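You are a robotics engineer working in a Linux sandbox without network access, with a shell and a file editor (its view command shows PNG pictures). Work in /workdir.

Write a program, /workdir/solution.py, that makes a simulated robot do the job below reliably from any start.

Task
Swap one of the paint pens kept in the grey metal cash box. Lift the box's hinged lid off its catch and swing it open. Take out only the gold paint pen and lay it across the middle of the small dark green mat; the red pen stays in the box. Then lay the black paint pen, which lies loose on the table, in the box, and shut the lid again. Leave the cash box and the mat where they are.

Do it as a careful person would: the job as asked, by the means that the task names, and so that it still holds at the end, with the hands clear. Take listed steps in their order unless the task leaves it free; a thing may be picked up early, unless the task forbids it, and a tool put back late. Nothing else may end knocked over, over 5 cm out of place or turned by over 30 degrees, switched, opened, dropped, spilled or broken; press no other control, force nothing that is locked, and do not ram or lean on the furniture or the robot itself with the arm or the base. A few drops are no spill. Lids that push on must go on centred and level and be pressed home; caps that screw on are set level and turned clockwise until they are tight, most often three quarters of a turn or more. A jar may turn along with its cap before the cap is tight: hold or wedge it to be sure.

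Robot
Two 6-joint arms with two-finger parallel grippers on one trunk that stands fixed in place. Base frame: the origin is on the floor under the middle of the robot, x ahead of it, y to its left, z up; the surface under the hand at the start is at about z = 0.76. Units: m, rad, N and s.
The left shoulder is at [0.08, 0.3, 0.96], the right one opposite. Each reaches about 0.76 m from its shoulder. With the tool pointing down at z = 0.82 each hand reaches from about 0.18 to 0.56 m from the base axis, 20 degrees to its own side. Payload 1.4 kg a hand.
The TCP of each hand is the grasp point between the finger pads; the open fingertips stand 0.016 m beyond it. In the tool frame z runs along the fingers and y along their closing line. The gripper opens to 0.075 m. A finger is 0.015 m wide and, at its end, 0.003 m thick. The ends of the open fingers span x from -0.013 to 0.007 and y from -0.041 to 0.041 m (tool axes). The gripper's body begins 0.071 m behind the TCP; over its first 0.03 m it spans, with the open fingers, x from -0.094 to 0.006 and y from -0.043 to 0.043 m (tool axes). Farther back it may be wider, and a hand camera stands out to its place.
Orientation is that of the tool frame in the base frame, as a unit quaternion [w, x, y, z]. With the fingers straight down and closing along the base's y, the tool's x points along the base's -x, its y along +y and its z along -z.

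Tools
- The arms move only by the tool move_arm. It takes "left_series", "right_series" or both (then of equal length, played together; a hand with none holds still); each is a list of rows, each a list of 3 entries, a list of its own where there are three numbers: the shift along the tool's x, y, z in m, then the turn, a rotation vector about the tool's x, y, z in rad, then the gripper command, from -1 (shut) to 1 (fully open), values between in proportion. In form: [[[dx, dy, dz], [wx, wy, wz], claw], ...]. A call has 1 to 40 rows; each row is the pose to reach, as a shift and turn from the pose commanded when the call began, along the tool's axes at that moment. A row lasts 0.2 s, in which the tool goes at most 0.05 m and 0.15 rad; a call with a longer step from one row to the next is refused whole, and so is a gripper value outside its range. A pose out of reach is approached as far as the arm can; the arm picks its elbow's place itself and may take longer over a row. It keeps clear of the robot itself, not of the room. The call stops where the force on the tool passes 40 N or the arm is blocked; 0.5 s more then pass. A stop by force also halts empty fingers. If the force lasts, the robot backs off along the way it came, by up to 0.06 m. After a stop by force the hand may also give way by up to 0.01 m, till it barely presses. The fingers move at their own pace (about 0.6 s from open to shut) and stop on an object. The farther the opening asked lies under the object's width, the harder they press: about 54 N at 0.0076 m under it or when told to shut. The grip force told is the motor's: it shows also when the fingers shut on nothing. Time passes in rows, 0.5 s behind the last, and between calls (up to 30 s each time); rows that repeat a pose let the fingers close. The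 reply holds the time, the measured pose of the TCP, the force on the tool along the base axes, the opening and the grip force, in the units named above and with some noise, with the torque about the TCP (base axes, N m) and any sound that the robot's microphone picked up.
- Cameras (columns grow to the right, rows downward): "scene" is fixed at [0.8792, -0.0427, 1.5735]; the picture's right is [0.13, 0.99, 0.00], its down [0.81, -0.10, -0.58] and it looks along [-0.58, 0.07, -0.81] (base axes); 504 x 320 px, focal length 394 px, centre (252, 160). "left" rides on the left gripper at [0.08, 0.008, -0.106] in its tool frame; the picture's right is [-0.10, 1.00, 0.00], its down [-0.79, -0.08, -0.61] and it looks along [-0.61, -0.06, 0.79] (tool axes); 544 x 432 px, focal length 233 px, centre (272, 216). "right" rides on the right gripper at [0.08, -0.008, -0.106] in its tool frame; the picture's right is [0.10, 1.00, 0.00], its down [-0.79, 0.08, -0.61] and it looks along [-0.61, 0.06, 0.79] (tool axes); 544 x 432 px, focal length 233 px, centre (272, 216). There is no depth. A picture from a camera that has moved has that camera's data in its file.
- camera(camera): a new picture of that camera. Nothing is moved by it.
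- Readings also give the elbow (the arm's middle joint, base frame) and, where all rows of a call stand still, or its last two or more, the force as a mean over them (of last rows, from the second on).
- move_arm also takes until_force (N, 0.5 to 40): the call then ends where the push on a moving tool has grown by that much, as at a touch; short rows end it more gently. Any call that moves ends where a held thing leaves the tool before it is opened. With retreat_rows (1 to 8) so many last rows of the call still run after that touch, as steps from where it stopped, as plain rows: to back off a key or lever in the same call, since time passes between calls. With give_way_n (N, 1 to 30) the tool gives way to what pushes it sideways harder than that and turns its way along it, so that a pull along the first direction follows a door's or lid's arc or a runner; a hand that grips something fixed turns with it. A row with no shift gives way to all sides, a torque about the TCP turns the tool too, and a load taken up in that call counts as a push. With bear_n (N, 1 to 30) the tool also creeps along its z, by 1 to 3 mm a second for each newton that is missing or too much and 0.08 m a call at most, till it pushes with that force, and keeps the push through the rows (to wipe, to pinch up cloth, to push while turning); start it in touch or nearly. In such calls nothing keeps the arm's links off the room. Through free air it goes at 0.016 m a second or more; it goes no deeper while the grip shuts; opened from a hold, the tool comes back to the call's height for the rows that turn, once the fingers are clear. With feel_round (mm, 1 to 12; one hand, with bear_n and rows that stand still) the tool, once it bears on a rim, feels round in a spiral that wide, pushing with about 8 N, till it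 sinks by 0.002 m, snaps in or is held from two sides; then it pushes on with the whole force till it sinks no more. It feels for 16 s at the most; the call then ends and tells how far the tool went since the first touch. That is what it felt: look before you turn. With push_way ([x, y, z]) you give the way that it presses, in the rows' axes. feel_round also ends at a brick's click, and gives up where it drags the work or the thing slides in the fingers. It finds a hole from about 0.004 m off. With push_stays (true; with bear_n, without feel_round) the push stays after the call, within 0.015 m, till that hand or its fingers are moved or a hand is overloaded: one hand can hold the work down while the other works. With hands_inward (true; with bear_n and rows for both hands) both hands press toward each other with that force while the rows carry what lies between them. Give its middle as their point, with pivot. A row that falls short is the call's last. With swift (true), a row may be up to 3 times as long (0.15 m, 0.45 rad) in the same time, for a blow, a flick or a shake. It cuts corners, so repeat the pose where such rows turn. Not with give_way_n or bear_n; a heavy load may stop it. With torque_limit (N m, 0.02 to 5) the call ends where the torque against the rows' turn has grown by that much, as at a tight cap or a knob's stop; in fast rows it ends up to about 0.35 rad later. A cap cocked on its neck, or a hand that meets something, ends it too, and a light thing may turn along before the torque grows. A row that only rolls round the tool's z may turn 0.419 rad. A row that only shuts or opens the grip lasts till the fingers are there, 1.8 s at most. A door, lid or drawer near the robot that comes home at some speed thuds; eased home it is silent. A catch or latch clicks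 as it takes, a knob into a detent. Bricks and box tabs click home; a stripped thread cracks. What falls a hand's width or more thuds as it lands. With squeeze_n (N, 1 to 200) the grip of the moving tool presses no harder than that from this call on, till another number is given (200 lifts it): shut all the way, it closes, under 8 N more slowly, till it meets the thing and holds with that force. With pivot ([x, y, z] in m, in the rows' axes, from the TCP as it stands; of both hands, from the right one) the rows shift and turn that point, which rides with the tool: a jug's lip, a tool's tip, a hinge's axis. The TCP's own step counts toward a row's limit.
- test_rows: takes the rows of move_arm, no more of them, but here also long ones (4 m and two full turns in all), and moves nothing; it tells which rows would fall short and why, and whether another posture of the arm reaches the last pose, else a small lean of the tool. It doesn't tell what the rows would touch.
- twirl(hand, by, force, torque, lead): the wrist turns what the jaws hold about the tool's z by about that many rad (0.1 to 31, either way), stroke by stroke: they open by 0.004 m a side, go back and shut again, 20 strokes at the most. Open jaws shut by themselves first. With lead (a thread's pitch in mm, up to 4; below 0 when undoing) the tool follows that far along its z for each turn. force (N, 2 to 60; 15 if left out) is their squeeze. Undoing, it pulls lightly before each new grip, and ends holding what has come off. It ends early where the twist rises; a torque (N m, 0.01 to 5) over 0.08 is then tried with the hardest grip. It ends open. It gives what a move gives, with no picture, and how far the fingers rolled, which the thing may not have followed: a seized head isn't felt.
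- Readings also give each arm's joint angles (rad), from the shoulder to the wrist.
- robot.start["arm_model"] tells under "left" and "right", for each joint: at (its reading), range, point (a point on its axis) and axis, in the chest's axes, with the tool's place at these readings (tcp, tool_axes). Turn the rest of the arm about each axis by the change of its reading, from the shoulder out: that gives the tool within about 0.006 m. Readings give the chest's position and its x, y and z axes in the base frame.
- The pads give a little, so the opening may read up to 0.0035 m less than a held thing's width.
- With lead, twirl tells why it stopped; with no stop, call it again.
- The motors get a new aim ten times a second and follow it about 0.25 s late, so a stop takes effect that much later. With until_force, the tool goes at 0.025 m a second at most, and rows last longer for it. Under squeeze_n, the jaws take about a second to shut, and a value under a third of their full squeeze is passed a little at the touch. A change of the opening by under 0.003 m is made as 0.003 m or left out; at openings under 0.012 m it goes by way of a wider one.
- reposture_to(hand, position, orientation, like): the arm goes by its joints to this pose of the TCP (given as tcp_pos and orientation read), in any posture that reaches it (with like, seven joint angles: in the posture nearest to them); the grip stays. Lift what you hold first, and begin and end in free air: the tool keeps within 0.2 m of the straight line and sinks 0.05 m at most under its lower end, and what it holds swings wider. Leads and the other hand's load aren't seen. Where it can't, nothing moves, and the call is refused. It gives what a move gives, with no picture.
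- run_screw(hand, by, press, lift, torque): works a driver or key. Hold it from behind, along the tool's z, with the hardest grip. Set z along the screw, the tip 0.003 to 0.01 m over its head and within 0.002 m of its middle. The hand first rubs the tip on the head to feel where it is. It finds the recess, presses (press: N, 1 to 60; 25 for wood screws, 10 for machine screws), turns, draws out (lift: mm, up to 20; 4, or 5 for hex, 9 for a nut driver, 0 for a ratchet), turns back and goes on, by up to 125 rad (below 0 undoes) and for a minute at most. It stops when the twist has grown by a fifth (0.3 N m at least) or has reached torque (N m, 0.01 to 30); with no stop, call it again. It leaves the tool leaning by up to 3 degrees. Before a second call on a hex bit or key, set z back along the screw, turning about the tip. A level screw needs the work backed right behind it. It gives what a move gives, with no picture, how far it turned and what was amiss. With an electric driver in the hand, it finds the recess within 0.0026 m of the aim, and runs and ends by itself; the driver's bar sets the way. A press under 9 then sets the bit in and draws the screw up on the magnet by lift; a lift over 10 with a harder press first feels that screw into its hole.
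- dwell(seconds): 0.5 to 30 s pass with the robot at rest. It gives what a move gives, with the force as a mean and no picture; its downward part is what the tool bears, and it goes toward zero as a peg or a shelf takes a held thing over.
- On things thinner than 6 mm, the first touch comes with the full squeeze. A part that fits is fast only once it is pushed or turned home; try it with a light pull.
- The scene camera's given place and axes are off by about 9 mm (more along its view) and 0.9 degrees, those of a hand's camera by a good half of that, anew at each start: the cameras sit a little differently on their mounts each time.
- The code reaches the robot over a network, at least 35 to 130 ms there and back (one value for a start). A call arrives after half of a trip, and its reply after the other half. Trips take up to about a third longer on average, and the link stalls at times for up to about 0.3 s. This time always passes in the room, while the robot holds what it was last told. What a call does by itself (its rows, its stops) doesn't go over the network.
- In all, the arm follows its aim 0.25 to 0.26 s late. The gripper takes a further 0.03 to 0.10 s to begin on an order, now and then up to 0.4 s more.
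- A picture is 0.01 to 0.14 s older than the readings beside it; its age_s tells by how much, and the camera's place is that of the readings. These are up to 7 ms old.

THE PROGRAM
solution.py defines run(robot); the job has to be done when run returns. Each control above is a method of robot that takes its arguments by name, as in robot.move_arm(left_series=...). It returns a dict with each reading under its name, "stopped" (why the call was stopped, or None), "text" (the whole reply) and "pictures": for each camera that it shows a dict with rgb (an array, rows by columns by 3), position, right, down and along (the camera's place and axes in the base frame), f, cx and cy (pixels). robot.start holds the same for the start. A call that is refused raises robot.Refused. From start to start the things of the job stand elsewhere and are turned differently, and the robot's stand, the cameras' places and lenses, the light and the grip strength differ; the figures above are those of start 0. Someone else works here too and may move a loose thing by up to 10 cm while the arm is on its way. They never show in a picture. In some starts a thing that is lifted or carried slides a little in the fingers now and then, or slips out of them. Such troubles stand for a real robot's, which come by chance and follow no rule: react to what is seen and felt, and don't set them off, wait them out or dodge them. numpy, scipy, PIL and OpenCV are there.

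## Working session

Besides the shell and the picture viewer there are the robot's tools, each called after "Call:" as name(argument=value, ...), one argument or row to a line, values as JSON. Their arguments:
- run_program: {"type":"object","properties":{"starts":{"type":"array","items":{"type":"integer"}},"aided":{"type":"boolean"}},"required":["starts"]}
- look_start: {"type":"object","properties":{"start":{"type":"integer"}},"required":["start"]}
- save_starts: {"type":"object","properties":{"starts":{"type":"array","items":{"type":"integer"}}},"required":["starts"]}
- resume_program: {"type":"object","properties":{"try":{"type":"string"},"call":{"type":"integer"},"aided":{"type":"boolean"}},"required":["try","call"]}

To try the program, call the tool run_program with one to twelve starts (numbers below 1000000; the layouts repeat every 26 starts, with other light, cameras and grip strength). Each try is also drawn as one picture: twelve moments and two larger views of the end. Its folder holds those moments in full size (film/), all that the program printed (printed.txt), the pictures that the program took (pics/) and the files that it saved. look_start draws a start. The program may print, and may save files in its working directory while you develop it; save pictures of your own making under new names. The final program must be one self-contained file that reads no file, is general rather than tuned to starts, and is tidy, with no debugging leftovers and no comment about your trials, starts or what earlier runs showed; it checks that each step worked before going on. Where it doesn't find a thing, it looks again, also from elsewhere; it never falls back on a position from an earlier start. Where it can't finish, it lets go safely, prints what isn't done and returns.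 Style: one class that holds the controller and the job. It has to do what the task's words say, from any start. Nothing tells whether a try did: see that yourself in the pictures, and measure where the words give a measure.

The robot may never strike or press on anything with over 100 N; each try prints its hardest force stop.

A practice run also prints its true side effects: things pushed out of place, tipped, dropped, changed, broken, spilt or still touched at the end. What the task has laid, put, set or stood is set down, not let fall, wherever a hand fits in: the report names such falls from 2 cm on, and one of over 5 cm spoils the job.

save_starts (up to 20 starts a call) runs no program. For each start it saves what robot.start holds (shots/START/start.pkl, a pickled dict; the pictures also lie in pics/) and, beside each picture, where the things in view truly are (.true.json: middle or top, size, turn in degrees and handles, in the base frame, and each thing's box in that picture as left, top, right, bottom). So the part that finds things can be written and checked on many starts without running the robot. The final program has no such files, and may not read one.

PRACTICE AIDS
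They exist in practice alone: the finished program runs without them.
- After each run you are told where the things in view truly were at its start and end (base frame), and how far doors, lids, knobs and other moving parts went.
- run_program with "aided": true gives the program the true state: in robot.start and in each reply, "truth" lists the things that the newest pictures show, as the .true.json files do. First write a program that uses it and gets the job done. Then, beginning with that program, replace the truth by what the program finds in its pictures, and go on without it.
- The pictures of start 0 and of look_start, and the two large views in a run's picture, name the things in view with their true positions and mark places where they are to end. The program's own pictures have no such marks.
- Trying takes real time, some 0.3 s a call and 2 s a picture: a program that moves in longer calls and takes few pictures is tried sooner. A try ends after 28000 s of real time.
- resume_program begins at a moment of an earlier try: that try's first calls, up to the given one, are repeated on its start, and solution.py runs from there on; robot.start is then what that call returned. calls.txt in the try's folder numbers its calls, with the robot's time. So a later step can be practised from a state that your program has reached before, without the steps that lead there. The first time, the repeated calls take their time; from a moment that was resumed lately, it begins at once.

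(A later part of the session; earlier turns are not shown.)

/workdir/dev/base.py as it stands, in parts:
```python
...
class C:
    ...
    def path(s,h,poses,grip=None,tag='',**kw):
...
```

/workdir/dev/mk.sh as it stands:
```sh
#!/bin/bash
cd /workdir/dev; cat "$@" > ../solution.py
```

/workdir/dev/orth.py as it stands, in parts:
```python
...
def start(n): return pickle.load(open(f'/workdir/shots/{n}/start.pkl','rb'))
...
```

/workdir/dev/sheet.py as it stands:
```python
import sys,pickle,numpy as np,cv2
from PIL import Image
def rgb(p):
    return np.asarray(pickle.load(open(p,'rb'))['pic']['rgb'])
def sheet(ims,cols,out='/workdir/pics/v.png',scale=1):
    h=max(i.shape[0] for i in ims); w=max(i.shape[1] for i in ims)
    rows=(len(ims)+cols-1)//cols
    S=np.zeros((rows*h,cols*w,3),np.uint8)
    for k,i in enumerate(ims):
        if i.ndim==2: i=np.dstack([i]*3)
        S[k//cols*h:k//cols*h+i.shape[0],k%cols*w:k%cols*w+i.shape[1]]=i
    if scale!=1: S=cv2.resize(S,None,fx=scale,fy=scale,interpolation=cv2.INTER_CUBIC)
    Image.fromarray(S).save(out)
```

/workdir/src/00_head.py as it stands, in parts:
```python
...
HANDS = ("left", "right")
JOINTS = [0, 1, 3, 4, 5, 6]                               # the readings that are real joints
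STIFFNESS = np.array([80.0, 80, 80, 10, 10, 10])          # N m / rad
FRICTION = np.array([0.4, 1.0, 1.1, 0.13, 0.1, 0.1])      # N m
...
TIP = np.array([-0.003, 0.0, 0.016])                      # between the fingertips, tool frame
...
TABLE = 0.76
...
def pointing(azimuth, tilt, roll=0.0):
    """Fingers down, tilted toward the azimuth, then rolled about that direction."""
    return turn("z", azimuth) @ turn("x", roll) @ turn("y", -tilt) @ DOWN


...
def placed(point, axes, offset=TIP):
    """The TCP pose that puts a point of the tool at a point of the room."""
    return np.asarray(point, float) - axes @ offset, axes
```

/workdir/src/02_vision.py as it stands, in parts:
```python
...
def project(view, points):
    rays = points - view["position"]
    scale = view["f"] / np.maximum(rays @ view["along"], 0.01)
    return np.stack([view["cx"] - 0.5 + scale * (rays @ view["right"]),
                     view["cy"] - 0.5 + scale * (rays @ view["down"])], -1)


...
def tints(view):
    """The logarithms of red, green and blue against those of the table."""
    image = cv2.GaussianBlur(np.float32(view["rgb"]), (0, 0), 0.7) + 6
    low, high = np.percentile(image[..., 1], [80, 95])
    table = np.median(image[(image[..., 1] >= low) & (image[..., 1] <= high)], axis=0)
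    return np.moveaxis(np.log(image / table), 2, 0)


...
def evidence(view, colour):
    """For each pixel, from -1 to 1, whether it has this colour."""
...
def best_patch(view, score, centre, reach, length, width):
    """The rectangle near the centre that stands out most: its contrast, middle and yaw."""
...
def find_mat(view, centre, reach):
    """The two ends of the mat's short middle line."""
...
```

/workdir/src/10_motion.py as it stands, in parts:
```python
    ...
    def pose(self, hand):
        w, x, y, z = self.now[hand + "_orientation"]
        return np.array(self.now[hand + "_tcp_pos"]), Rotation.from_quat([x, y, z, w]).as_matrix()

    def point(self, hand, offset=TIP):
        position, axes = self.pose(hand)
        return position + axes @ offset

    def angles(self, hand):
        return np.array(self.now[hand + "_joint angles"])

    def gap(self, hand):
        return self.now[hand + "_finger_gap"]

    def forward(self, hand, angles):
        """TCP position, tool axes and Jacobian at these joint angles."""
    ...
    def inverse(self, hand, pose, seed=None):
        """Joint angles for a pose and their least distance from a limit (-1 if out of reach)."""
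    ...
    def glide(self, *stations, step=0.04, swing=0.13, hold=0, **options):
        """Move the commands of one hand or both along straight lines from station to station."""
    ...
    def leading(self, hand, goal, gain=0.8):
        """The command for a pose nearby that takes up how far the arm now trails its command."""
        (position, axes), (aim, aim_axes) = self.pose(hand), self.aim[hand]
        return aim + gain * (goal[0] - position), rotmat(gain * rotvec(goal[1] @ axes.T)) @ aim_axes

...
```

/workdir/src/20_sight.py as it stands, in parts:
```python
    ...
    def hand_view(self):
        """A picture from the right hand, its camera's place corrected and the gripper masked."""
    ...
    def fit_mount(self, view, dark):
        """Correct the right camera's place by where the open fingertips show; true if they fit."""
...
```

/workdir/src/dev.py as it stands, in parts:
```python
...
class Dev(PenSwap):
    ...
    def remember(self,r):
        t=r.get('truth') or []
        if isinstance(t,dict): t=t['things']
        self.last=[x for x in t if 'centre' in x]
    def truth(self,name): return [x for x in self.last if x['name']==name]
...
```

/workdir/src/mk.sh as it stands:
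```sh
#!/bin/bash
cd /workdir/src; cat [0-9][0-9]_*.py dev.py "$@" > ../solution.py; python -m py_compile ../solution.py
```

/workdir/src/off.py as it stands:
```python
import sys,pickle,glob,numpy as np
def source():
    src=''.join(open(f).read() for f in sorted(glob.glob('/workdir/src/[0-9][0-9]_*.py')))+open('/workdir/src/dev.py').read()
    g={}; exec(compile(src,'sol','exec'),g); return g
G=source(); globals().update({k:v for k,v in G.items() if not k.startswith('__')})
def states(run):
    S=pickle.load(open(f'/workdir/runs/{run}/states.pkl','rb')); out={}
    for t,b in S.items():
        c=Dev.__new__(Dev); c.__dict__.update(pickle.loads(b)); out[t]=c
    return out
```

View /workdir/pics/v.png

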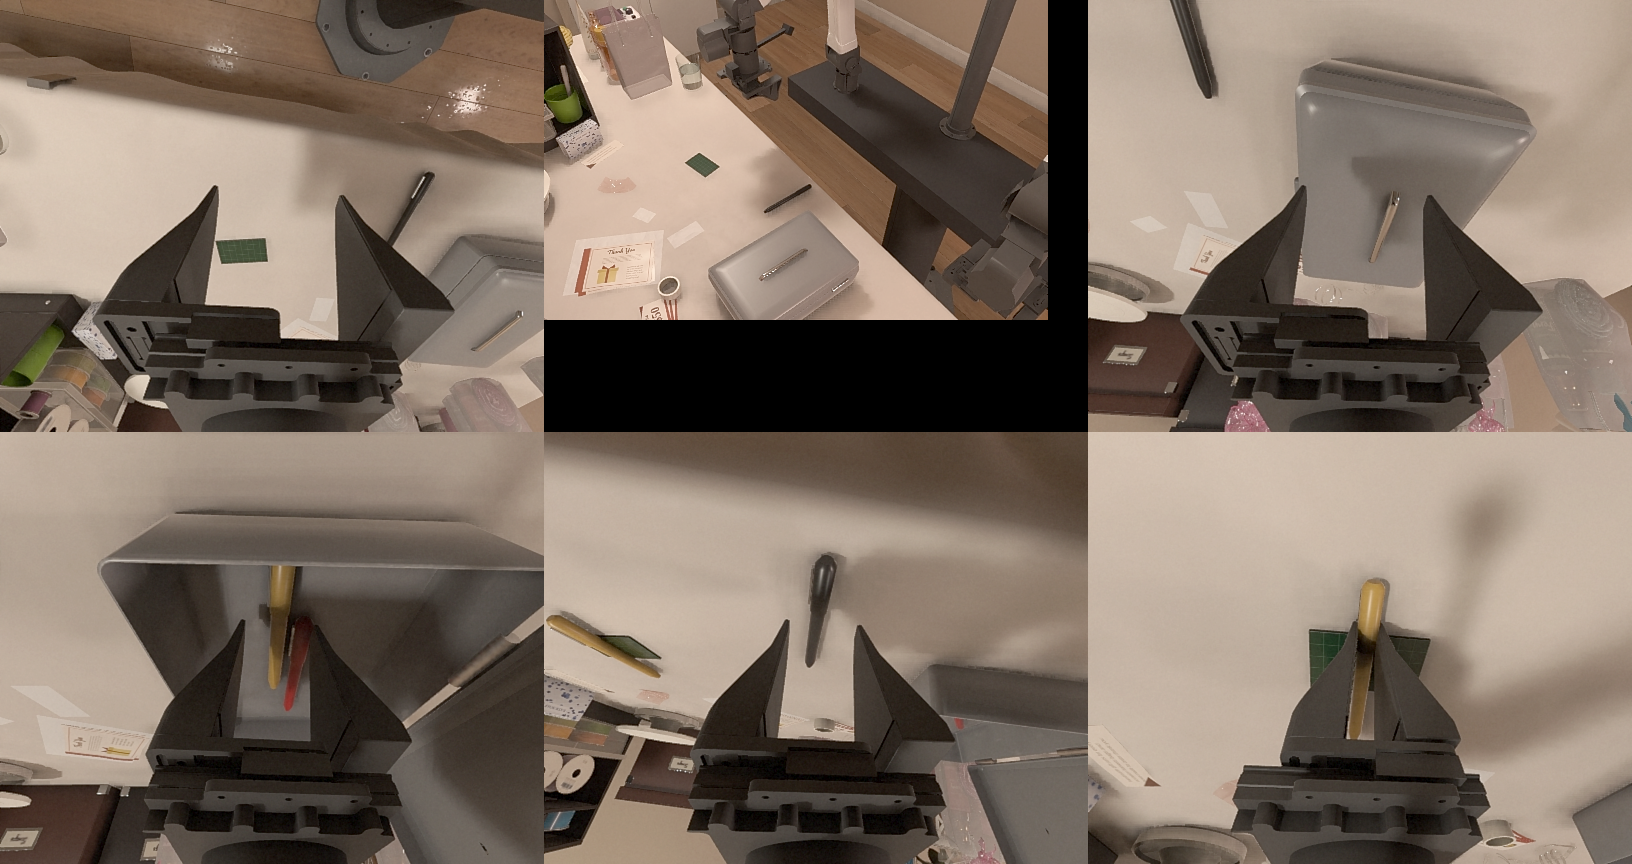

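```bash
cd /workdir; cat > dev/fr.py <<'E'
import sys; sys.path[:0]=['/workdir/dev','/workdir/src']
from off import *
def lag(c,hand='right'):
    (position, axes), (aim, aim_axes) = c.pose(hand), c.aim[hand]
    q=c.angles(hand); here,ha,J=c.forward(hand,q)
    return (c.inverse(hand,(here+aim-position,aim_axes@axes.T@ha))[0]-q)[JOINTS]
if __name__=='__main__':
  for run in sys.argv[3:]:
    S=states(run); prev=None; print(run)
    for t,c in S.items():
        q=c.angles('right')[JOINTS]
        if prev is not None and float(sys.argv[1])<t<float(sys.argv[2]) and np.abs(q-prev).max()>0:
            print(f'{t:6.1f}',' '.join(f'{d*1000:5.0f}:{l*1000:4.0f} |' for d,l in zip(q-prev,lag(c))), (c.point('right')*1000-[0,0,760]).round(1))
        prev=q
E
python dev/fr.py 53 69 050_start20;  python dev/fr.py 64 89 050_start1; python dev/fr.py 53 72 050_start25
```

```text
050_start20
  54.6   325:   1 |    58:   6 |  -803:   6 |  2025:  -3 |   951:   6 |  -623:  -9 | [378.2 133.1 124.4]
  57.6  -257:  -3 |  -318: -14 |   575:   4 |    57:   4 |  -204:  -6 |  -251:  -5 | [340.7 -35.  115.6]
  59.2   -47:  -3 |   201:  17 |  -377: -20 |    -7:   6 |    49:   3 |   -47:  -4 | [431.8  -3.  122.3]
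  60.8   297:   8 |   104:  17 |  -170: -21 |   -64:  12 |   152:  10 |   286:   5 | [379.6 129.6 122.7]
  62.6    22:   3 |   136:   9 |   -29:  10 |  -110:  -4 |   225:   5 |    12:   1 | [414.3 129.9  72.7]
  64.0    23:   5 |     6:  -3 |   108:  -0 |   -72:   1 |    12:   7 |    26:   2 | [399.6 126.5  40.5]
  64.8     2:   4 |     0:  -1 |    21:  22 |   -50: -15 |     2:   7 |    -1:   3 | [402.5 132.   36.7]
  65.9     2:   4 |    17:  11 |    36:  10 |   -51:  -7 |     0:   7 |     1:   4 | [401.3 131.6  20.1]
  66.7     0:   3 |    14:  11 |     2:  -4 |     0:  -0 |     2:   4 |     0:   5 | [399.7 128.7  11.5]
  67.5     0:   2 |     4:  19 |     0:  -2 |    -3: -16 |     0:   1 |     0:   7 | [399.9 129.1  10.2]
  68.4     0:   1 |     1:  27 |     0:  -2 |   -27:  -7 |     0:  -1 |     7:   3 | [403.  134.4  10.3]
050_start1
  66.6   296:   2 |    28:  10 |  -755:  -8 |  2056:   5 |  1059:   5 |  -896:  -1 | [454.8  31.9 122.6]
  67.5     0:   2 |     0:   8 |    -2:  -1 |     3:  -0 |     0:   5 |     0:  -1 | [455.1  32.  123.4]
  70.4   -68:  -2 |  -768: -10 |  1187:   5 |  -145:  -6 |   -87:  -5 |   -68:  -2 | [ 256.5 -133.6  118.8]
  72.1  -171:  -3 |   498:   9 |  -711:  -7 |   194:   7 |     4:  -9 |  -172:  -1 | [ 406.9 -117.8  121.6]
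  74.7  -513:  -1 |   125:  11 |  -227:  -3 |    14:   4 |   -37:  -8 |  -508:  -1 | [ 496.9 -328.3  123.7]
  77.6   754:   0 |   145:   8 |  -249:  -2 |   -61:  -1 |   119:   7 |   745:   3 | [453.8  32.7 123.2]
  79.7    96:   0 |   208: -11 |  -145:   7 |   -35:  -5 |   155:   7 |   108:   4 | [455.6  68.7  60.8]
  81.1    -7:  -5 |     0: -11 |    26:  -1 |   -84:  -3 |    63:   9 |    -3:  -7 | [476.2  67.3  58.3]
  82.7   -71:  -3 |   -26: -16 |    82:   1 |   -47:   0 |  -217:  -3 |   -20:  -1 | [471.9  62.9  48.3]
  83.7     1:  -2 |     7: -19 |    54:  11 |   -59: -13 |    -5:  -9 |     2:   3 | [469.4  63.2  30.7]
  84.8     0:  -3 |     1: -11 |    46:   9 |   -61:  -8 |    -9:  -6 |     0:   4 | [470.1  65.8  19.6]
  85.7     0:  -5 |     0:  -1 |    10:  -4 |   -11:   5 |     2:  -6 |     4:   1 | [470.   65.2  16.9]
  86.5    -1:  -4 |     2:  10 |    -9:  -3 |     9:   2 |    -3:  -1 |    -2:   1 | [470.2  65.2  18. ]
  87.3     0:  -5 |     2:  17 |     6:  -8 |    -7:   9 |     1:   0 |     0:   1 | [470.2  65.1  15.8]
  88.2     0:  -4 |     2:  25 |    -4:  -6 |     2:   7 |     0:   3 |    -2:   1 | [470.3  65.   15.4]
050_start25
  53.5  -135:  -2 |  -105: -12 |   305:   5 |  -185:   2 |  -127:  -7 |     2:   0 | [567.2  73.6 219.9]
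  57.2   302:   1 |   -73: -10 |  -499:   2 |  1845:  -4 |  1104:   5 |  -920:  -8 | [486.2  32.6 115.2]
  58.0     0:   0 |     0: -10 |     0:  -0 |     0:  -2 |    -1:   5 |     0:  -9 | [485.9  32.9 114.9]
  59.9  -241:  -6 |   -84: -17 |   141:  14 |   283:  -3 |  -114:  -4 |  -251:  -4 | [ 450.6 -110.4  116.1]
  62.1  -476:  -5 |   -94:  20 |   131: -20 |  -304:   6 |   -99:  -4 |  -449:  -6 | [ 542.5 -313.1  123.9]
  64.6   715:   3 |   155:  13 |  -267:  -4 |    14:   4 |   207:  12 |   684:   6 | [488.   33.6 125.6]
  66.5    55:   3 |   194:  -3 |  -101:   6 |  -148:  -5 |   208:   7 |   -19:  -4 | [524.3  52.8  64.5]
  67.8    15:   3 |   -51: -27 |   187:  23 |  -112: -20 |    14:   8 |     4:   6 | [509.4  48.1  41.8]
  68.6     0:   3 |   -16: -12 |    69:   9 |   -87:  -6 |     2:   8 |    10:   8 | [512.2  50.5  34.2]
  69.7    -1:   2 |     4:  12 |    23:   2 |   -30:  -7 |     0:   4 |     2:   4 | [512.7  50.4  27.2]
  70.4     1:  -1 |    21:  17 |    -7:  -1 |    -7:  -0 |     2:   0 |     0:  -1 | [512.   50.4  18.4]
  71.2     0:  -3 |     2:  23 |    -2:   3 |     2:  -4 |     0:  -2 |     0:  -4 | [511.9  50.5  17.9]
  71.9    -3:  -2 |     3:  27 |    -7:  13 |     5: -12 |    -2:  -3 |    -7:  -1 | [513.1  49.5  17.5]
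```

```bash
cd /workdir/src; cat > t12.py <<'E'
def run(robot):
    c=Dev(robot); c.quiet=True; H='right'
    F=FRICTION/STIFFNESS
    def shifted(goal,dq):
        q=c.inverse(H,goal)[0]; p,a,_=c.forward(H,q); q=q.copy(); q[JOINTS]+=dq; p2,a2,_=c.forward(H,q)
        return goal[0]+p2-p, a2@a.T@goal[1]
    def err(goal):
        q=c.angles(H); p,a,_=c.forward(H,q); P,A=c.pose(H)
        return (c.inverse(H,(p+goal[0]-P,goal[1]@A.T@a))[0]-q)[JOINTS]
    ax=pointing(0,20)
    rng=np.random.default_rng(0)
    pts=[np.array([0.46,-0.25,TABLE+z])+np.r_[rng.normal(0,0.003,2),0] for z in (0.07,0.055,0.045,0.04,0.037,0.04,0.042,0.037)]
    def plain(g): c.glide({H:g},step=0.015)
    def lead(g): c.glide({H:c.leading(H,g,1.0)},step=0.015)
    def ff(k):
        def f(g): c.glide({H:shifted(g,k*F*np.clip(err(g)/0.003,-1,1))},step=0.015)
        return f
    def dith(amps):
        def f(g): c.glide({H:g},*[{H:shifted(g,a*F)} for a in amps],step=0.04)
        return f
    for name,f in (('plain',plain),('lead',lead),('ff.5',ff(.5)),('ff.9',ff(.9)),('dith',dith([1.5,-1.5,1.2,-1.2,.9,-.9,.6,-.6,0])),('dith2',dith([1,1,-1,-1,.8,.8,-.8,-.8,0]))):
        c.glide({H:placed([0.46,-0.25,TABLE+0.1],ax)})
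        E=[];Q=[]
        for p in pts:
            g=placed(p,ax); f(g); E.append(c.point(H)-p); Q.append(err(g))
        E=np.array(E)*1000
        print(name,'rms',np.sqrt((E**2).mean(0)).round(1),'z',E[:,2].round(1),'q',(np.mean(Q,0)*1000).round(),(np.std(Q,0)*1000).round())
E
./mk.sh t12.py
```

```text
(no output)
```

Call:
run_program(
  starts=[1,20,25],
  aided=true,
)

```text
start 1: the program ran to its end; ended at 80 s after 54 calls; force stops 0; side effects: none; picture: runs/051_start1/film.png
truly, at the start (base frame, m): cash box lid middle [0.52, 0.048, 0.836], turned to -0.0 degrees (shut 0.0, open 105.0); paint pen middle [0.486, 0.033, 0.77], turned -90.0 degrees; small craft mat middle [0.491, -0.358, 0.761], turned -77.0 degrees; paint pen middle [0.386, -0.13, 0.766], turned -90.0 degrees; paint pen cap middle [0.333, -0.131, 0.766], turned -90.0 degrees; 35 dollar hang tag middle [0.395, 0.537, 0.76], turned 180.0 degrees; 50 dollar hang tag middle [0.452, 0.537, 0.76], turned -177.0 degrees; 25 dollar hang tag middle [0.338, 0.537, 0.76], turned 177.0 degrees; tape backing middle [0.624, -0.186, 0.76], its own corners [[0.66, -0.166, 0.76], [0.586, -0.17, 0.76], [0.588, -0.206, 0.76], [0.663, -0.202, 0.76]], 100% lying open; cash box middle [0.52, 0.05, 0.786], turned 0.0 degrees; tape backing middle [0.677, -0.293, 0.76], its own corners [[0.68, -0.266, 0.76], [0.653, -0.28, 0.76], [0.674, -0.319, 0.76], [0.701, -0.305, 0.76]], 100% lying open; ribbon offcut middle [0.69, -0.417, 0.762]; fern gift bag middle [0.736, 0.451, 0.861]; water glass middle [0.35, -0.683, 0.813], turned -90.0 degrees; shower gel bottle middle [0.744, 0.484, 0.837], turned -83.0 degrees; paper scrap middle [0.683, -0.552, 0.761], its own corners [[0.729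, -0.516, 0.76], [0.624, -0.55, 0.76], [0.636, -0.588, 0.76], [0.741, -0.554, 0.76]], 100% lying open
truly, at the end (base frame, m): cash box lid middle [0.52, 0.048, 0.836], turned to -0.0 degrees (shut 0.0, open 105.0); small craft mat middle [0.491, -0.358, 0.761], turned -77.0 degrees; paint pen middle [0.386, -0.13, 0.766], turned -90.0 degrees; paint pen cap middle [0.333, -0.131, 0.766], turned -90.0 degrees; tape backing middle [0.624, -0.186, 0.76], its own corners [[0.66, -0.166, 0.76], [0.586, -0.17, 0.76], [0.588, -0.206, 0.76], [0.663, -0.202, 0.76]], 100% lying open; tape backing middle [0.677, -0.293, 0.76], its own corners [[0.68, -0.266, 0.76], [0.653, -0.28, 0.76], [0.674, -0.319, 0.76], [0.701, -0.305, 0.76]], 100% lying open; 35 dollar hang tag middle [0.395, 0.537, 0.76], turned 180.0 degrees; 50 dollar hang tag middle [0.452, 0.537, 0.76], turned -177.0 degrees; 25 dollar hang tag middle [0.338, 0.537, 0.76], turned 177.0 degrees; ribbon offcut middle [0.69, -0.417, 0.762]; cash box middle [0.52, 0.05, 0.786], turned 0.0 degrees; tape roll middle [0.711, -0.08, 0.769], turned -90.0 degrees; cellophane sleeve middle [0.774, -0.212, 0.76], its own corners [[0.89, -0.197, 0.76], [0.722, -0.108, 0.76], [0.658, -0.227, 0.76], [0.826, -0.316, 0.76]], 100% lying open; leaflet middle [0.776, -0.196, 0.761], its own corners [[0.866, -0.177, 0.76], [0.728, -0.118, 0.76], [0.687, -0.215, 0.76], [0.824, -0.274, 0.76]], 100% lying open; leaflet middle [0.778, -0.2, 0.762], its own corners [[0.869, -0.189, 0.761], [0.737, -0.118, 0.761], [0.687, -0.211, 0.761], [0.819, -0.282, 0.761]], 100% lying open; fern gift bag middle [0.736, 0.451, 0.861]
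truly, parts that move: cash box lid turns from 0 (shut) to 105 (open) degrees: -0 at the start, -0 to -0 on the way, -0 at the end
plain rms [2.3 1.3 4. ] z [ 5.8  5.9  4.9  0.1 -1.1 -4.1 -3.7  0.4] q [ 1.  1.  4. -8.  7.  1.] [ 2. 10.  7.  4.  2.  2.]
lead rms [2.3 1.2 5.5] z [13.2 -1.5 -1.  -1.8 -0.1 -5.3 -0.2  5.7] q [-0.  3.  0. -1. -1. -0.] [ 3. 13. 13. 11.  2.  4.]
ff.5 rms [1.1 0.6 2.1] z [ 1.4  1.6  1.7  0.1 -3.  -3.3 -2.   1.9] q [-0. -0. -0. -1. -0. -0.] [1. 7. 4. 4. 1. 2.]
ff.9 rms [2.4 0.7 2.1] z [-2.  -1.8 -2.2  1.  -4.   0.3 -1.5  2.1] q [ 0. -3. -1.  4. -0.  1.] [2. 3. 6. 6. 4. 5.]
dith rms [0.5 0.6 0.5] z [ 0.  -0.5  0.1 -0.4 -1.   0.1  0.3  0.7] q [ 0. -0. -0.  2.  1.  1.] [2. 1. 1. 1. 1. 2.]
dith2 rms [1.6 0.7 1.6] z [-1.1  1.4  1.7  0.7 -1.5 -1.9 -2.6 -0.4] q [-1. -3.  2.  4.  1.  2.] [1. 3. 3. 4. 1. 2.]

start 20: the program ran to its end; ended at 76 s after 54 calls; force stops 0; side effects: none; picture: runs/051_start20/film.png
truly, at the start (base frame, m): cash box lid middle [0.47, 0.148, 0.836], turned to -0.0 degrees (shut 0.0, open 105.0); small craft mat middle [0.457, -0.002, 0.761], turned -88.0 degrees; paint pen middle [0.336, -0.03, 0.766], turned -90.0 degrees; cash box middle [0.47, 0.15, 0.786], turned 0.0 degrees; ribbon offcut middle [0.64, -0.317, 0.762]; tape backing middle [0.627, -0.193, 0.76], its own corners [[0.63, -0.166, 0.76], [0.603, -0.18, 0.76], [0.624, -0.219, 0.76], [0.651, -0.205, 0.76]], 100% lying open; tape backing middle [0.574, -0.086, 0.76], its own corners [[0.61, -0.066, 0.76], [0.536, -0.07, 0.76], [0.538, -0.106, 0.76], [0.613, -0.102, 0.76]], 100% lying open; paint pen cap middle [0.283, -0.031, 0.766], turned -90.0 degrees; soap box middle [0.665, -0.506, 0.79], turned -164.0 degrees; 50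 dollar hang tag middle [0.402, 0.637, 0.76], turned -177.0 degrees; packed bath pouf middle [0.646, 0.567, 0.815], turned -86.0 degrees; body mist bottle middle [0.7, 0.509, 0.855], turned -85.0 degrees; curling ribbon coil middle [0.732, 0.188, 0.772]; fern gift bow middle [0.653, 0.541, 0.986], turned -88.0 degrees; curling ribbon middle [0.735, 0.185, 0.763]; 25 dollar hang tag middle [0.288, 0.637, 0.76], turned 177.0 degrees
truly, at the end (base frame, m): cash box lid middle [0.47, 0.148, 0.836], turned to -0.0 degrees (shut 0.0, open 105.0); small craft mat middle [0.457, -0.002, 0.761], turned -88.0 degrees; paint pen middle [0.336, -0.03, 0.766], turned -90.0 degrees; tape backing middle [0.627, -0.193, 0.76], its own corners [[0.63, -0.166, 0.76], [0.603, -0.18, 0.76], [0.624, -0.219, 0.76], [0.651, -0.205, 0.76]], 100% lying open; cash box middle [0.47, 0.15, 0.786], turned 0.0 degrees; ribbon offcut middle [0.64, -0.317, 0.762]; tape backing middle [0.574, -0.086, 0.76], its own corners [[0.61, -0.066, 0.76], [0.536, -0.07, 0.76], [0.538, -0.106, 0.76], [0.613, -0.102, 0.76]], 100% lying open; paper scrap middle [0.633, -0.452, 0.761], its own corners [[0.679, -0.416, 0.76], [0.574, -0.45, 0.76], [0.586, -0.488, 0.76], [0.691, -0.454, 0.76]], 100% lying open; paint pen cap middle [0.283, -0.031, 0.766], turned -90.0 degrees; cellophane sleeve middle [0.724, -0.112, 0.76], its own corners [[0.84, -0.097, 0.76], [0.672, -0.008, 0.76], [0.608, -0.127, 0.76], [0.776, -0.216, 0.76]], 100% lying open; leaflet middle [0.728, -0.1, 0.762], its own corners [[0.819, -0.089, 0.761], [0.687, -0.018, 0.761], [0.637, -0.111, 0.761], [0.769, -0.182, 0.761]], 100% lying open; leaflet middle [0.726, -0.096, 0.761], its own corners [[0.816, -0.077, 0.76], [0.678, -0.018, 0.76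], [0.637, -0.115, 0.76], [0.774, -0.174, 0.76]], 100% lying open; soap box middle [0.665, -0.506, 0.79], turned -164.0 degrees; tape roll middle [0.661, 0.02, 0.769], turned -90.0 degrees; 50 dollar hang tag middle [0.402, 0.637, 0.76], turned -177.0 degrees; packed bath pouf middle [0.646, 0.567, 0.815], turned -86.0 degrees
truly, parts that move: cash box lid turns from 0 (shut) to 105 (open) degrees: -0 at the start, -0 to -0 on the way, -0 at the end
plain rms [2.1 1.3 3.6] z [ 4.7  5.5  4.6  0.4  0.1 -3.3 -4.6  0.5] q [-1.  3.  0. -5.  1. -0.] [ 3. 11.  7.  3.  2.  4.]
lead rms [3.6 1.4 4.9] z [11.7 -0.3 -0.2 -4.7 -1.4 -4.1  1.8  3.5] q [ 0.  2.  1. -0. -1. -0.] [ 3. 11. 13.  6.  2.  3.]
ff.5 rms [2.1 1.1 2.2] z [ 1.3  1.2  1.7  0.3 -3.5 -3.2 -1.7  2.6] q [-1.  2. -4. -1. -0. -1.] [3. 6. 3. 4. 4. 2.]
ff.9 rms [1.9 1.2 2.1] z [-2.1 -2.6 -1.2 -0.1 -4.4  0.  -1.5  1.1] q [ 2. -1. -4.  3.  2.  2.] [2. 3. 6. 6. 1. 3.]
dith rms [1.5 0.4 1.4] z [-0.1 -2.   2.2  1.2 -1.3  1.  -1.6 -0.6] q [-1.  1. -2.  1. -1.  1.] [2. 2. 4. 3. 2. 2.]
dith2 rms [0.9 0.8 0.8] z [ 0.6  0.9  0.8 -0.5 -1.8 -0.1  0.2  0.5] q [-1. -1.  2. -2.  2.  2.] [2. 3. 4. 4. 2. 2.]

start 25: the program ran to its end; ended at 75 s after 54 calls; force stops 0; side effects: none; picture: runs/051_start25/film.png
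truly, at the start (base frame, m): cash box lid middle [0.57, 0.048, 0.836], turned to -0.0 degrees (shut 0.0, open 105.0); paint pen middle [0.536, 0.033, 0.77], turned -90.0 degrees; small craft mat middle [0.575, -0.329, 0.761], turned 12.0 degrees; paint pen middle [0.436, -0.13, 0.766], turned -90.0 degrees; paint pen cap middle [0.383, -0.131, 0.766], turned -90.0 degrees; 25 dollar hang tag middle [0.388, 0.537, 0.76], turned 177.0 degrees; 35 dollar hang tag middle [0.445, 0.537, 0.76], turned 180.0 degrees; 50 dollar hang tag middle [0.502, 0.537, 0.76], turned -177.0 degrees; paint pen cap middle [0.484, 0.032, 0.77], turned -90.0 degrees; tape backing middle [0.674, -0.186, 0.76], its own corners [[0.71, -0.166, 0.76], [0.636, -0.17, 0.76], [0.638, -0.206, 0.76], [0.713, -0.202, 0.76]], 100% lying open; cash box middle [0.57, 0.05, 0.786], turned 0.0 degrees; tape backing middle [0.727, -0.293, 0.76], its own corners [[0.73, -0.266, 0.76], [0.703, -0.28, 0.76], [0.724, -0.319, 0.76], [0.751, -0.305, 0.76]], 100% lying open; ribbon offcut middle [0.74, -0.417, 0.762]; water glass middle [0.4, -0.683, 0.813], turned -90.0 degrees; fern gift bow middle [0.753, 0.441, 0.986], turned -88.0 degrees; fern gift bag middle [0.786, 0.451, 0.861]
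truly, at the end (base frame, m): cash box lid middle [0.57, 0.048, 0.836], turned to -0.0 degrees (shut 0.0, open 105.0); small craft mat middle [0.575, -0.329, 0.761], turned 12.0 degrees; paint pen middle [0.436, -0.13, 0.766], turned -90.0 degrees; paint pen cap middle [0.383, -0.131, 0.766], turned -90.0 degrees; tape backing middle [0.674, -0.186, 0.76], its own corners [[0.71, -0.166, 0.76], [0.636, -0.17, 0.76], [0.638, -0.206, 0.76], [0.713, -0.202, 0.76]], 100% lying open; 25 dollar hang tag middle [0.388, 0.537, 0.76], turned 177.0 degrees; 35 dollar hang tag middle [0.445, 0.537, 0.76], turned 180.0 degrees; tape backing middle [0.727, -0.293, 0.76], its own corners [[0.73, -0.266, 0.76], [0.703, -0.28, 0.76], [0.724, -0.319, 0.76], [0.751, -0.305, 0.76]], 100% lying open; 50 dollar hang tag middle [0.502, 0.537, 0.76], turned -177.0 degrees; cash box middle [0.57, 0.05, 0.786], turned 0.0 degrees; ribbon offcut middle [0.74, -0.417, 0.762]; tape roll middle [0.761, -0.08, 0.769], turned -90.0 degrees; cellophane sleeve middle [0.824, -0.212, 0.76], its own corners [[0.94, -0.197, 0.76], [0.772, -0.108, 0.76], [0.708, -0.227, 0.76], [0.876, -0.316, 0.76]], 100% lying open; leaflet middle [0.826, -0.196, 0.761], its own corners [[0.916, -0.177, 0.76], [0.778, -0.118, 0.76], [0.737, -0.215, 0.76], [0.874, -0.274, 0.76]], 100% lying open; leaflet middle [0.828, -0.2, 0.762], its own corners [[0.919, -0.189, 0.761], [0.787, -0.118, 0.761], [0.737, -0.211, 0.761], [0.869, -0.282, 0.761]], 100% lying open; fern gift bow middle [0.753, 0.441, 0.986], turned -88.0 degrees
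truly, parts that move: cash box lid turns from 0 (shut) to 105 (open) degrees: -0 at the start, -0 to -0 on the way, -0 at the end
plain rms [2.1 1.4 4. ] z [ 5.9  6.4  5.2  0.6 -0.4 -3.2 -3.8  0.7] q [ 1.  4. -1.  1.  7.  2.] [ 3. 10.  7.  4.  2.  3.]
lead rms [3.3 1.4 5.7] z [14.3 -0.9  0.  -4.7 -2.9 -2.1 -1.1  4.2] q [-0.  1.  2. -3. -1. -1.] [ 3. 12. 14. 12.  1.  3.]
ff.5 rms [1.4 0.6 2.3] z [ 2.3  2.8  1.4  1.  -2.8 -2.8 -1.3  3. ] q [ 0.  3. -4.  2.  0.  0.] [1. 7. 3. 3. 3. 2.]
ff.9 rms [2.  0.8 1.8] z [-2.   0.1 -1.6  0.6 -3.8  0.5 -0.1  2.1] q [ 1.  1. -4.  5.  2.  1.] [2. 2. 7. 7. 4. 5.]
dith rms [0.9 0.9 1.2] z [ 1.4  1.3  1.1  1.  -0.2  2.3 -0.5  0.4] q [ 0.  0.  3. -1.  4.  1.] [2. 2. 2. 2. 1. 3.]
dith2 rms [1.  1.3 1.1] z [-0.4  1.3  1.1  0.6 -0.4 -2.4 -0.  -0.9] q [-1. -2.  4. -3.  4.  2.] [2. 3. 4. 4. 2. 2.]
```

```bash
cd /workdir; grep -n "None" runs/050_start25/log.txt; cat > dev/m1.py <<'E'
import sys; sys.path[:0]=['/workdir/dev','/workdir/src']
from sheet import *
from off import *
def load(run,n):
    d=pickle.load(open(glob.glob(f'/workdir/runs/{run}/{n:02d}_*.pkl')[0],'rb'))
    c=Dev.__new__(Dev); c.now=d; c.mount=d['mount']; c.datum={h:np.zeros(3) for h in HANDS}; c.__dict__.update(d.get('extra',{})); c.picture=lambda cam: dict(d['pic']); c.remember(d)
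    return c,c.hand_view()
if __name__=='__main__':
    ims=[]
    for a in sys.argv[1:]:
        run,n=a.split(':'); c,v=load(run,int(n))
        m=c.truth('small craft mat')[0]['centre']
        pen = cv2.dilate(np.uint8(evidence(v, "gold") > 0), np.ones((7, 7))) > 0
        w={**v,'hidden':pen|v['hidden']}
        s=evidence(w,'green'); print(a,best_patch(w,s,np.r_[m[:2],TABLE],0.13,.08,.05),m,find_mat(v,np.array(m),.13))
        ims+=[np.uint8(255*(v['rgb']/255.)**.7)[100:340,130:420],np.uint8(np.nan_to_num(s)*127+128)[100:340,130:420]]
    sheet(ims,4,scale=1.3)
E
python dev/m1.py 050_start1:26 050_start1:21 050_start1:32 050_start20:13
```

```text
73:105.9 pic 17 spot mat None
050_start1:26 (np.float32(0.23135246), array([ 0.4802, -0.3714,  0.76  ]), -30) [0.487, -0.355, 0.761] None
050_start1:21 (np.float32(0.30856702), array([ 0.5034, -0.3648,  0.76  ]), -85) [0.491, -0.358, 0.761] [[ 0.4727 -0.3678  0.76  ]
 [ 0.5221 -0.3598  0.76  ]]
050_start1:32 (np.float32(0.31346086), array([ 0.493 , -0.3618,  0.76  ]), -80) [0.487, -0.355, 0.761] [[ 0.4674 -0.3651  0.76  ]
 [ 0.5166 -0.3565  0.76  ]]
050_start20:13 (np.float32(0.4060519), array([ 0.4598, -0.0056,  0.76  ]), -90) [0.457, -0.002, 0.761] [[ 0.4319 -0.0065  0.76  ]
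 [ 0.4817 -0.0027  0.76  ]]
```

View /workdir/pics/v.png

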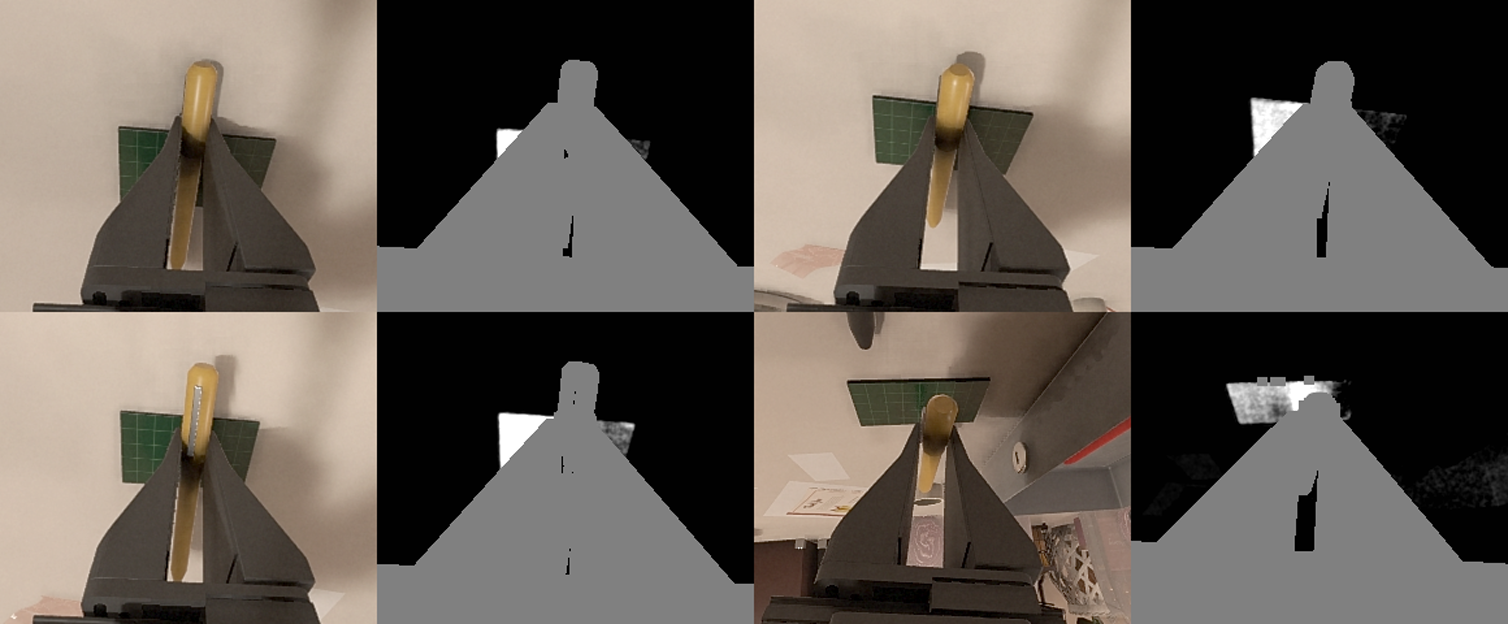

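```bash
cd /workdir; cat > dev/m2.py <<'E'
from m1 import *
ims=[]
for a in ['050_start1:37','050_start1:26','050_start20:17']:
    run,n=a.split(':'); c,v=load(run,int(n)); P,A=c.pose('right'); gap=c.gap('right')
    ys=np.arange(-.08,.08,.0003); ups=np.arange(-.01,.1,.0003)
    pts=np.stack(np.meshgrid([0.007],ys,TIP[2]-ups,indexing='ij'),-1)[0].transpose(1,0,2)
    px=project(v,P+pts@A.T); im=cv2.remap(np.uint8(255*(v['rgb']/255.)**.6),np.float32(px),None,cv2.INTER_LINEAR)
    for k in range(0,10):
        r=int((k*.01+.01)/.0003); im[r,::4]=(255,0,0)
    for k in range(0,6):
        for s in(-1,1):
            col=int((s*(gap/2+k*.01)+.08)/.0003)
            if 0<=col<im.shape[1]: im[::4,col]=(0,0,255)
    ims.append(im)
sheet(ims,3)
for a in ['050_start1:26','050_start1:21','050_start20:13','050_start25:17','050_start25:8','050_start18:8','049_start10:8']:
    run,n=a.split(':'); c,v=load(run,int(n)); m=c.truth('small craft mat')[0]; r,g,b=tints(v)
    p=project(v,np.array(m['centre'])); u,w=p.astype(int)
    sl=np.s_[max(w-40,0):w+40,max(u-70,0):u+70]; k=(g[sl]<-.6)&~v['hidden'][sl]&((g-b)[sl]<.35)
    print(a,k.sum(),'g',np.percentile(g[sl][k],[10,50,90]),'g-r',np.percentile((g-r)[sl][k],[10,50,90]),'g-b',np.percentile((g-b)[sl][k],[10,50,90]))
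    k=v['hidden']&(g<-1.1); print('   finger g-r',np.percentile((g-r)[k],[10,50,90]),'g-b',np.percentile((g-b)[k],[10,50,90]))
E
cd dev; python m2.py
```

```text
050_start1:26 1220 g [-1.9852 -1.1466 -0.6923] g-r [-0.1698 -0.0371  0.3573] g-b [0.0453 0.112  0.3084]
   finger g-r [-0.0848 -0.0161  0.0348] g-b [-0.0235  0.0268  0.1177]
050_start1:21 3141 g [-1.6277 -1.1866 -0.6864] g-r [-0.0823  0.0249  0.2659] g-b [0.0622 0.1957 0.2734]
   finger g-r [-0.2583 -0.0432  0.0272] g-b [-0.0162  0.0493  0.1353]
050_start20:13 4404 g [-1.4849 -1.1314 -0.8738] g-r [-0.1046  0.009   0.2187] g-b [0.0511 0.1668 0.2596]
   finger g-r [-0.2662 -0.0528  0.0045] g-b [-0.0375  0.0356  0.1397]
050_start25:17 2149 g [-1.6926 -0.7673 -0.6691] g-r [-0.1195 -0.0761  0.1111] g-b [0.0422 0.0774 0.2549]
   finger g-r [-0.196  -0.0724 -0.0078] g-b [-0.0247  0.0503  0.1572]
050_start25:8 3750 g [-1.2781 -1.1619 -0.6546] g-r [-0.0794  0.3111  0.3725] g-b [0.0626 0.2648 0.3214]
   finger g-r [-0.1698 -0.064   0.0142] g-b [-0.0397  0.045   0.1319]
050_start18:8 3786 g [-1.3123 -1.1773 -0.9658] g-r [0.1416 0.4302 0.5296] g-b [0.1429 0.2633 0.3348]
   finger g-r [-0.1638 -0.0633  0.0154] g-b [-0.0213  0.0589  0.1545]
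049_start10:8 726 g [-1.3815 -1.0641 -0.9039] g-r [-0.0141  0.269   0.3136] g-b [0.0818 0.2278 0.2937]
   finger g-r [-0.2486 -0.074   0.0061] g-b [-0.0267  0.0646  0.1566]
```

View /workdir/pics/v.png

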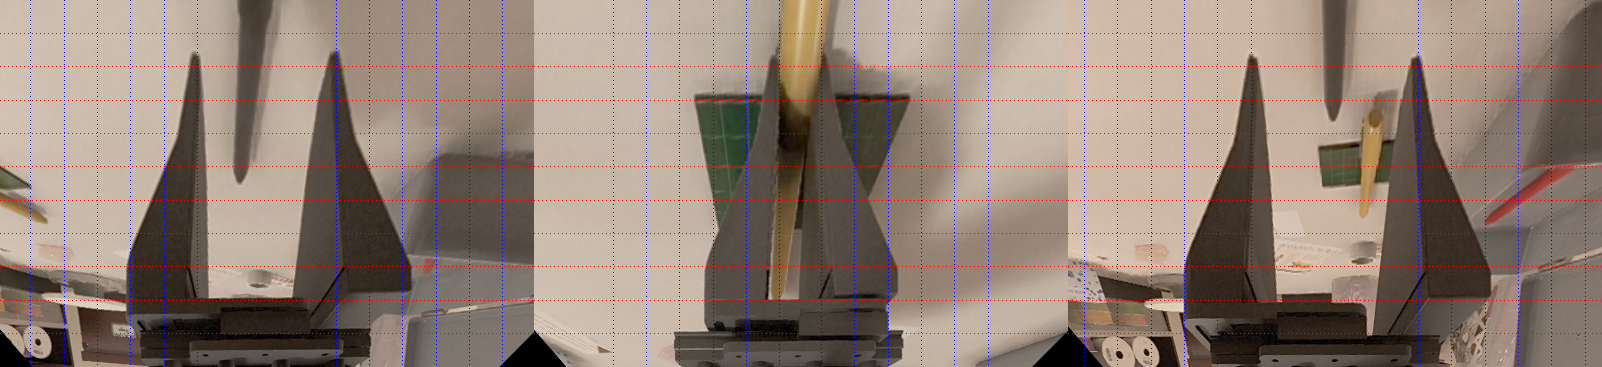

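```bash
cd /workdir/dev; cat > m3.py <<'E'
from m1 import *
M=[]
for n in range(40):
    d=pickle.load(open(f'/workdir/shots/{n}/start.pkl','rb'))
    c=Dev.__new__(Dev); c.now=d; c.datum={h:np.zeros(3) for h in HANDS}; v=d['pictures']['right']
    if c.fit_mount(v,tints(v)[1]<-1.1):
        P,A=c.pose('right'); M.append(np.r_[c.mount,A.T@(v['position']-P)])
M=np.array(M)*1000; print(len(M),M.mean(0),M.std(0)); print((M[:,:3]+M[:,3:]).mean(0),(M[:,:3]+M[:,3:]).std(0))
E
python m3.py
```

```text
30 [  -3.8555   -0.639     3.0333   79.6705   -7.8655 -105.7909] [4.3292 3.0446 6.4152 0.6987 0.7457 0.2423]
[  75.8149   -8.5044 -102.7576] [4.3434 2.8719 6.3625]
```

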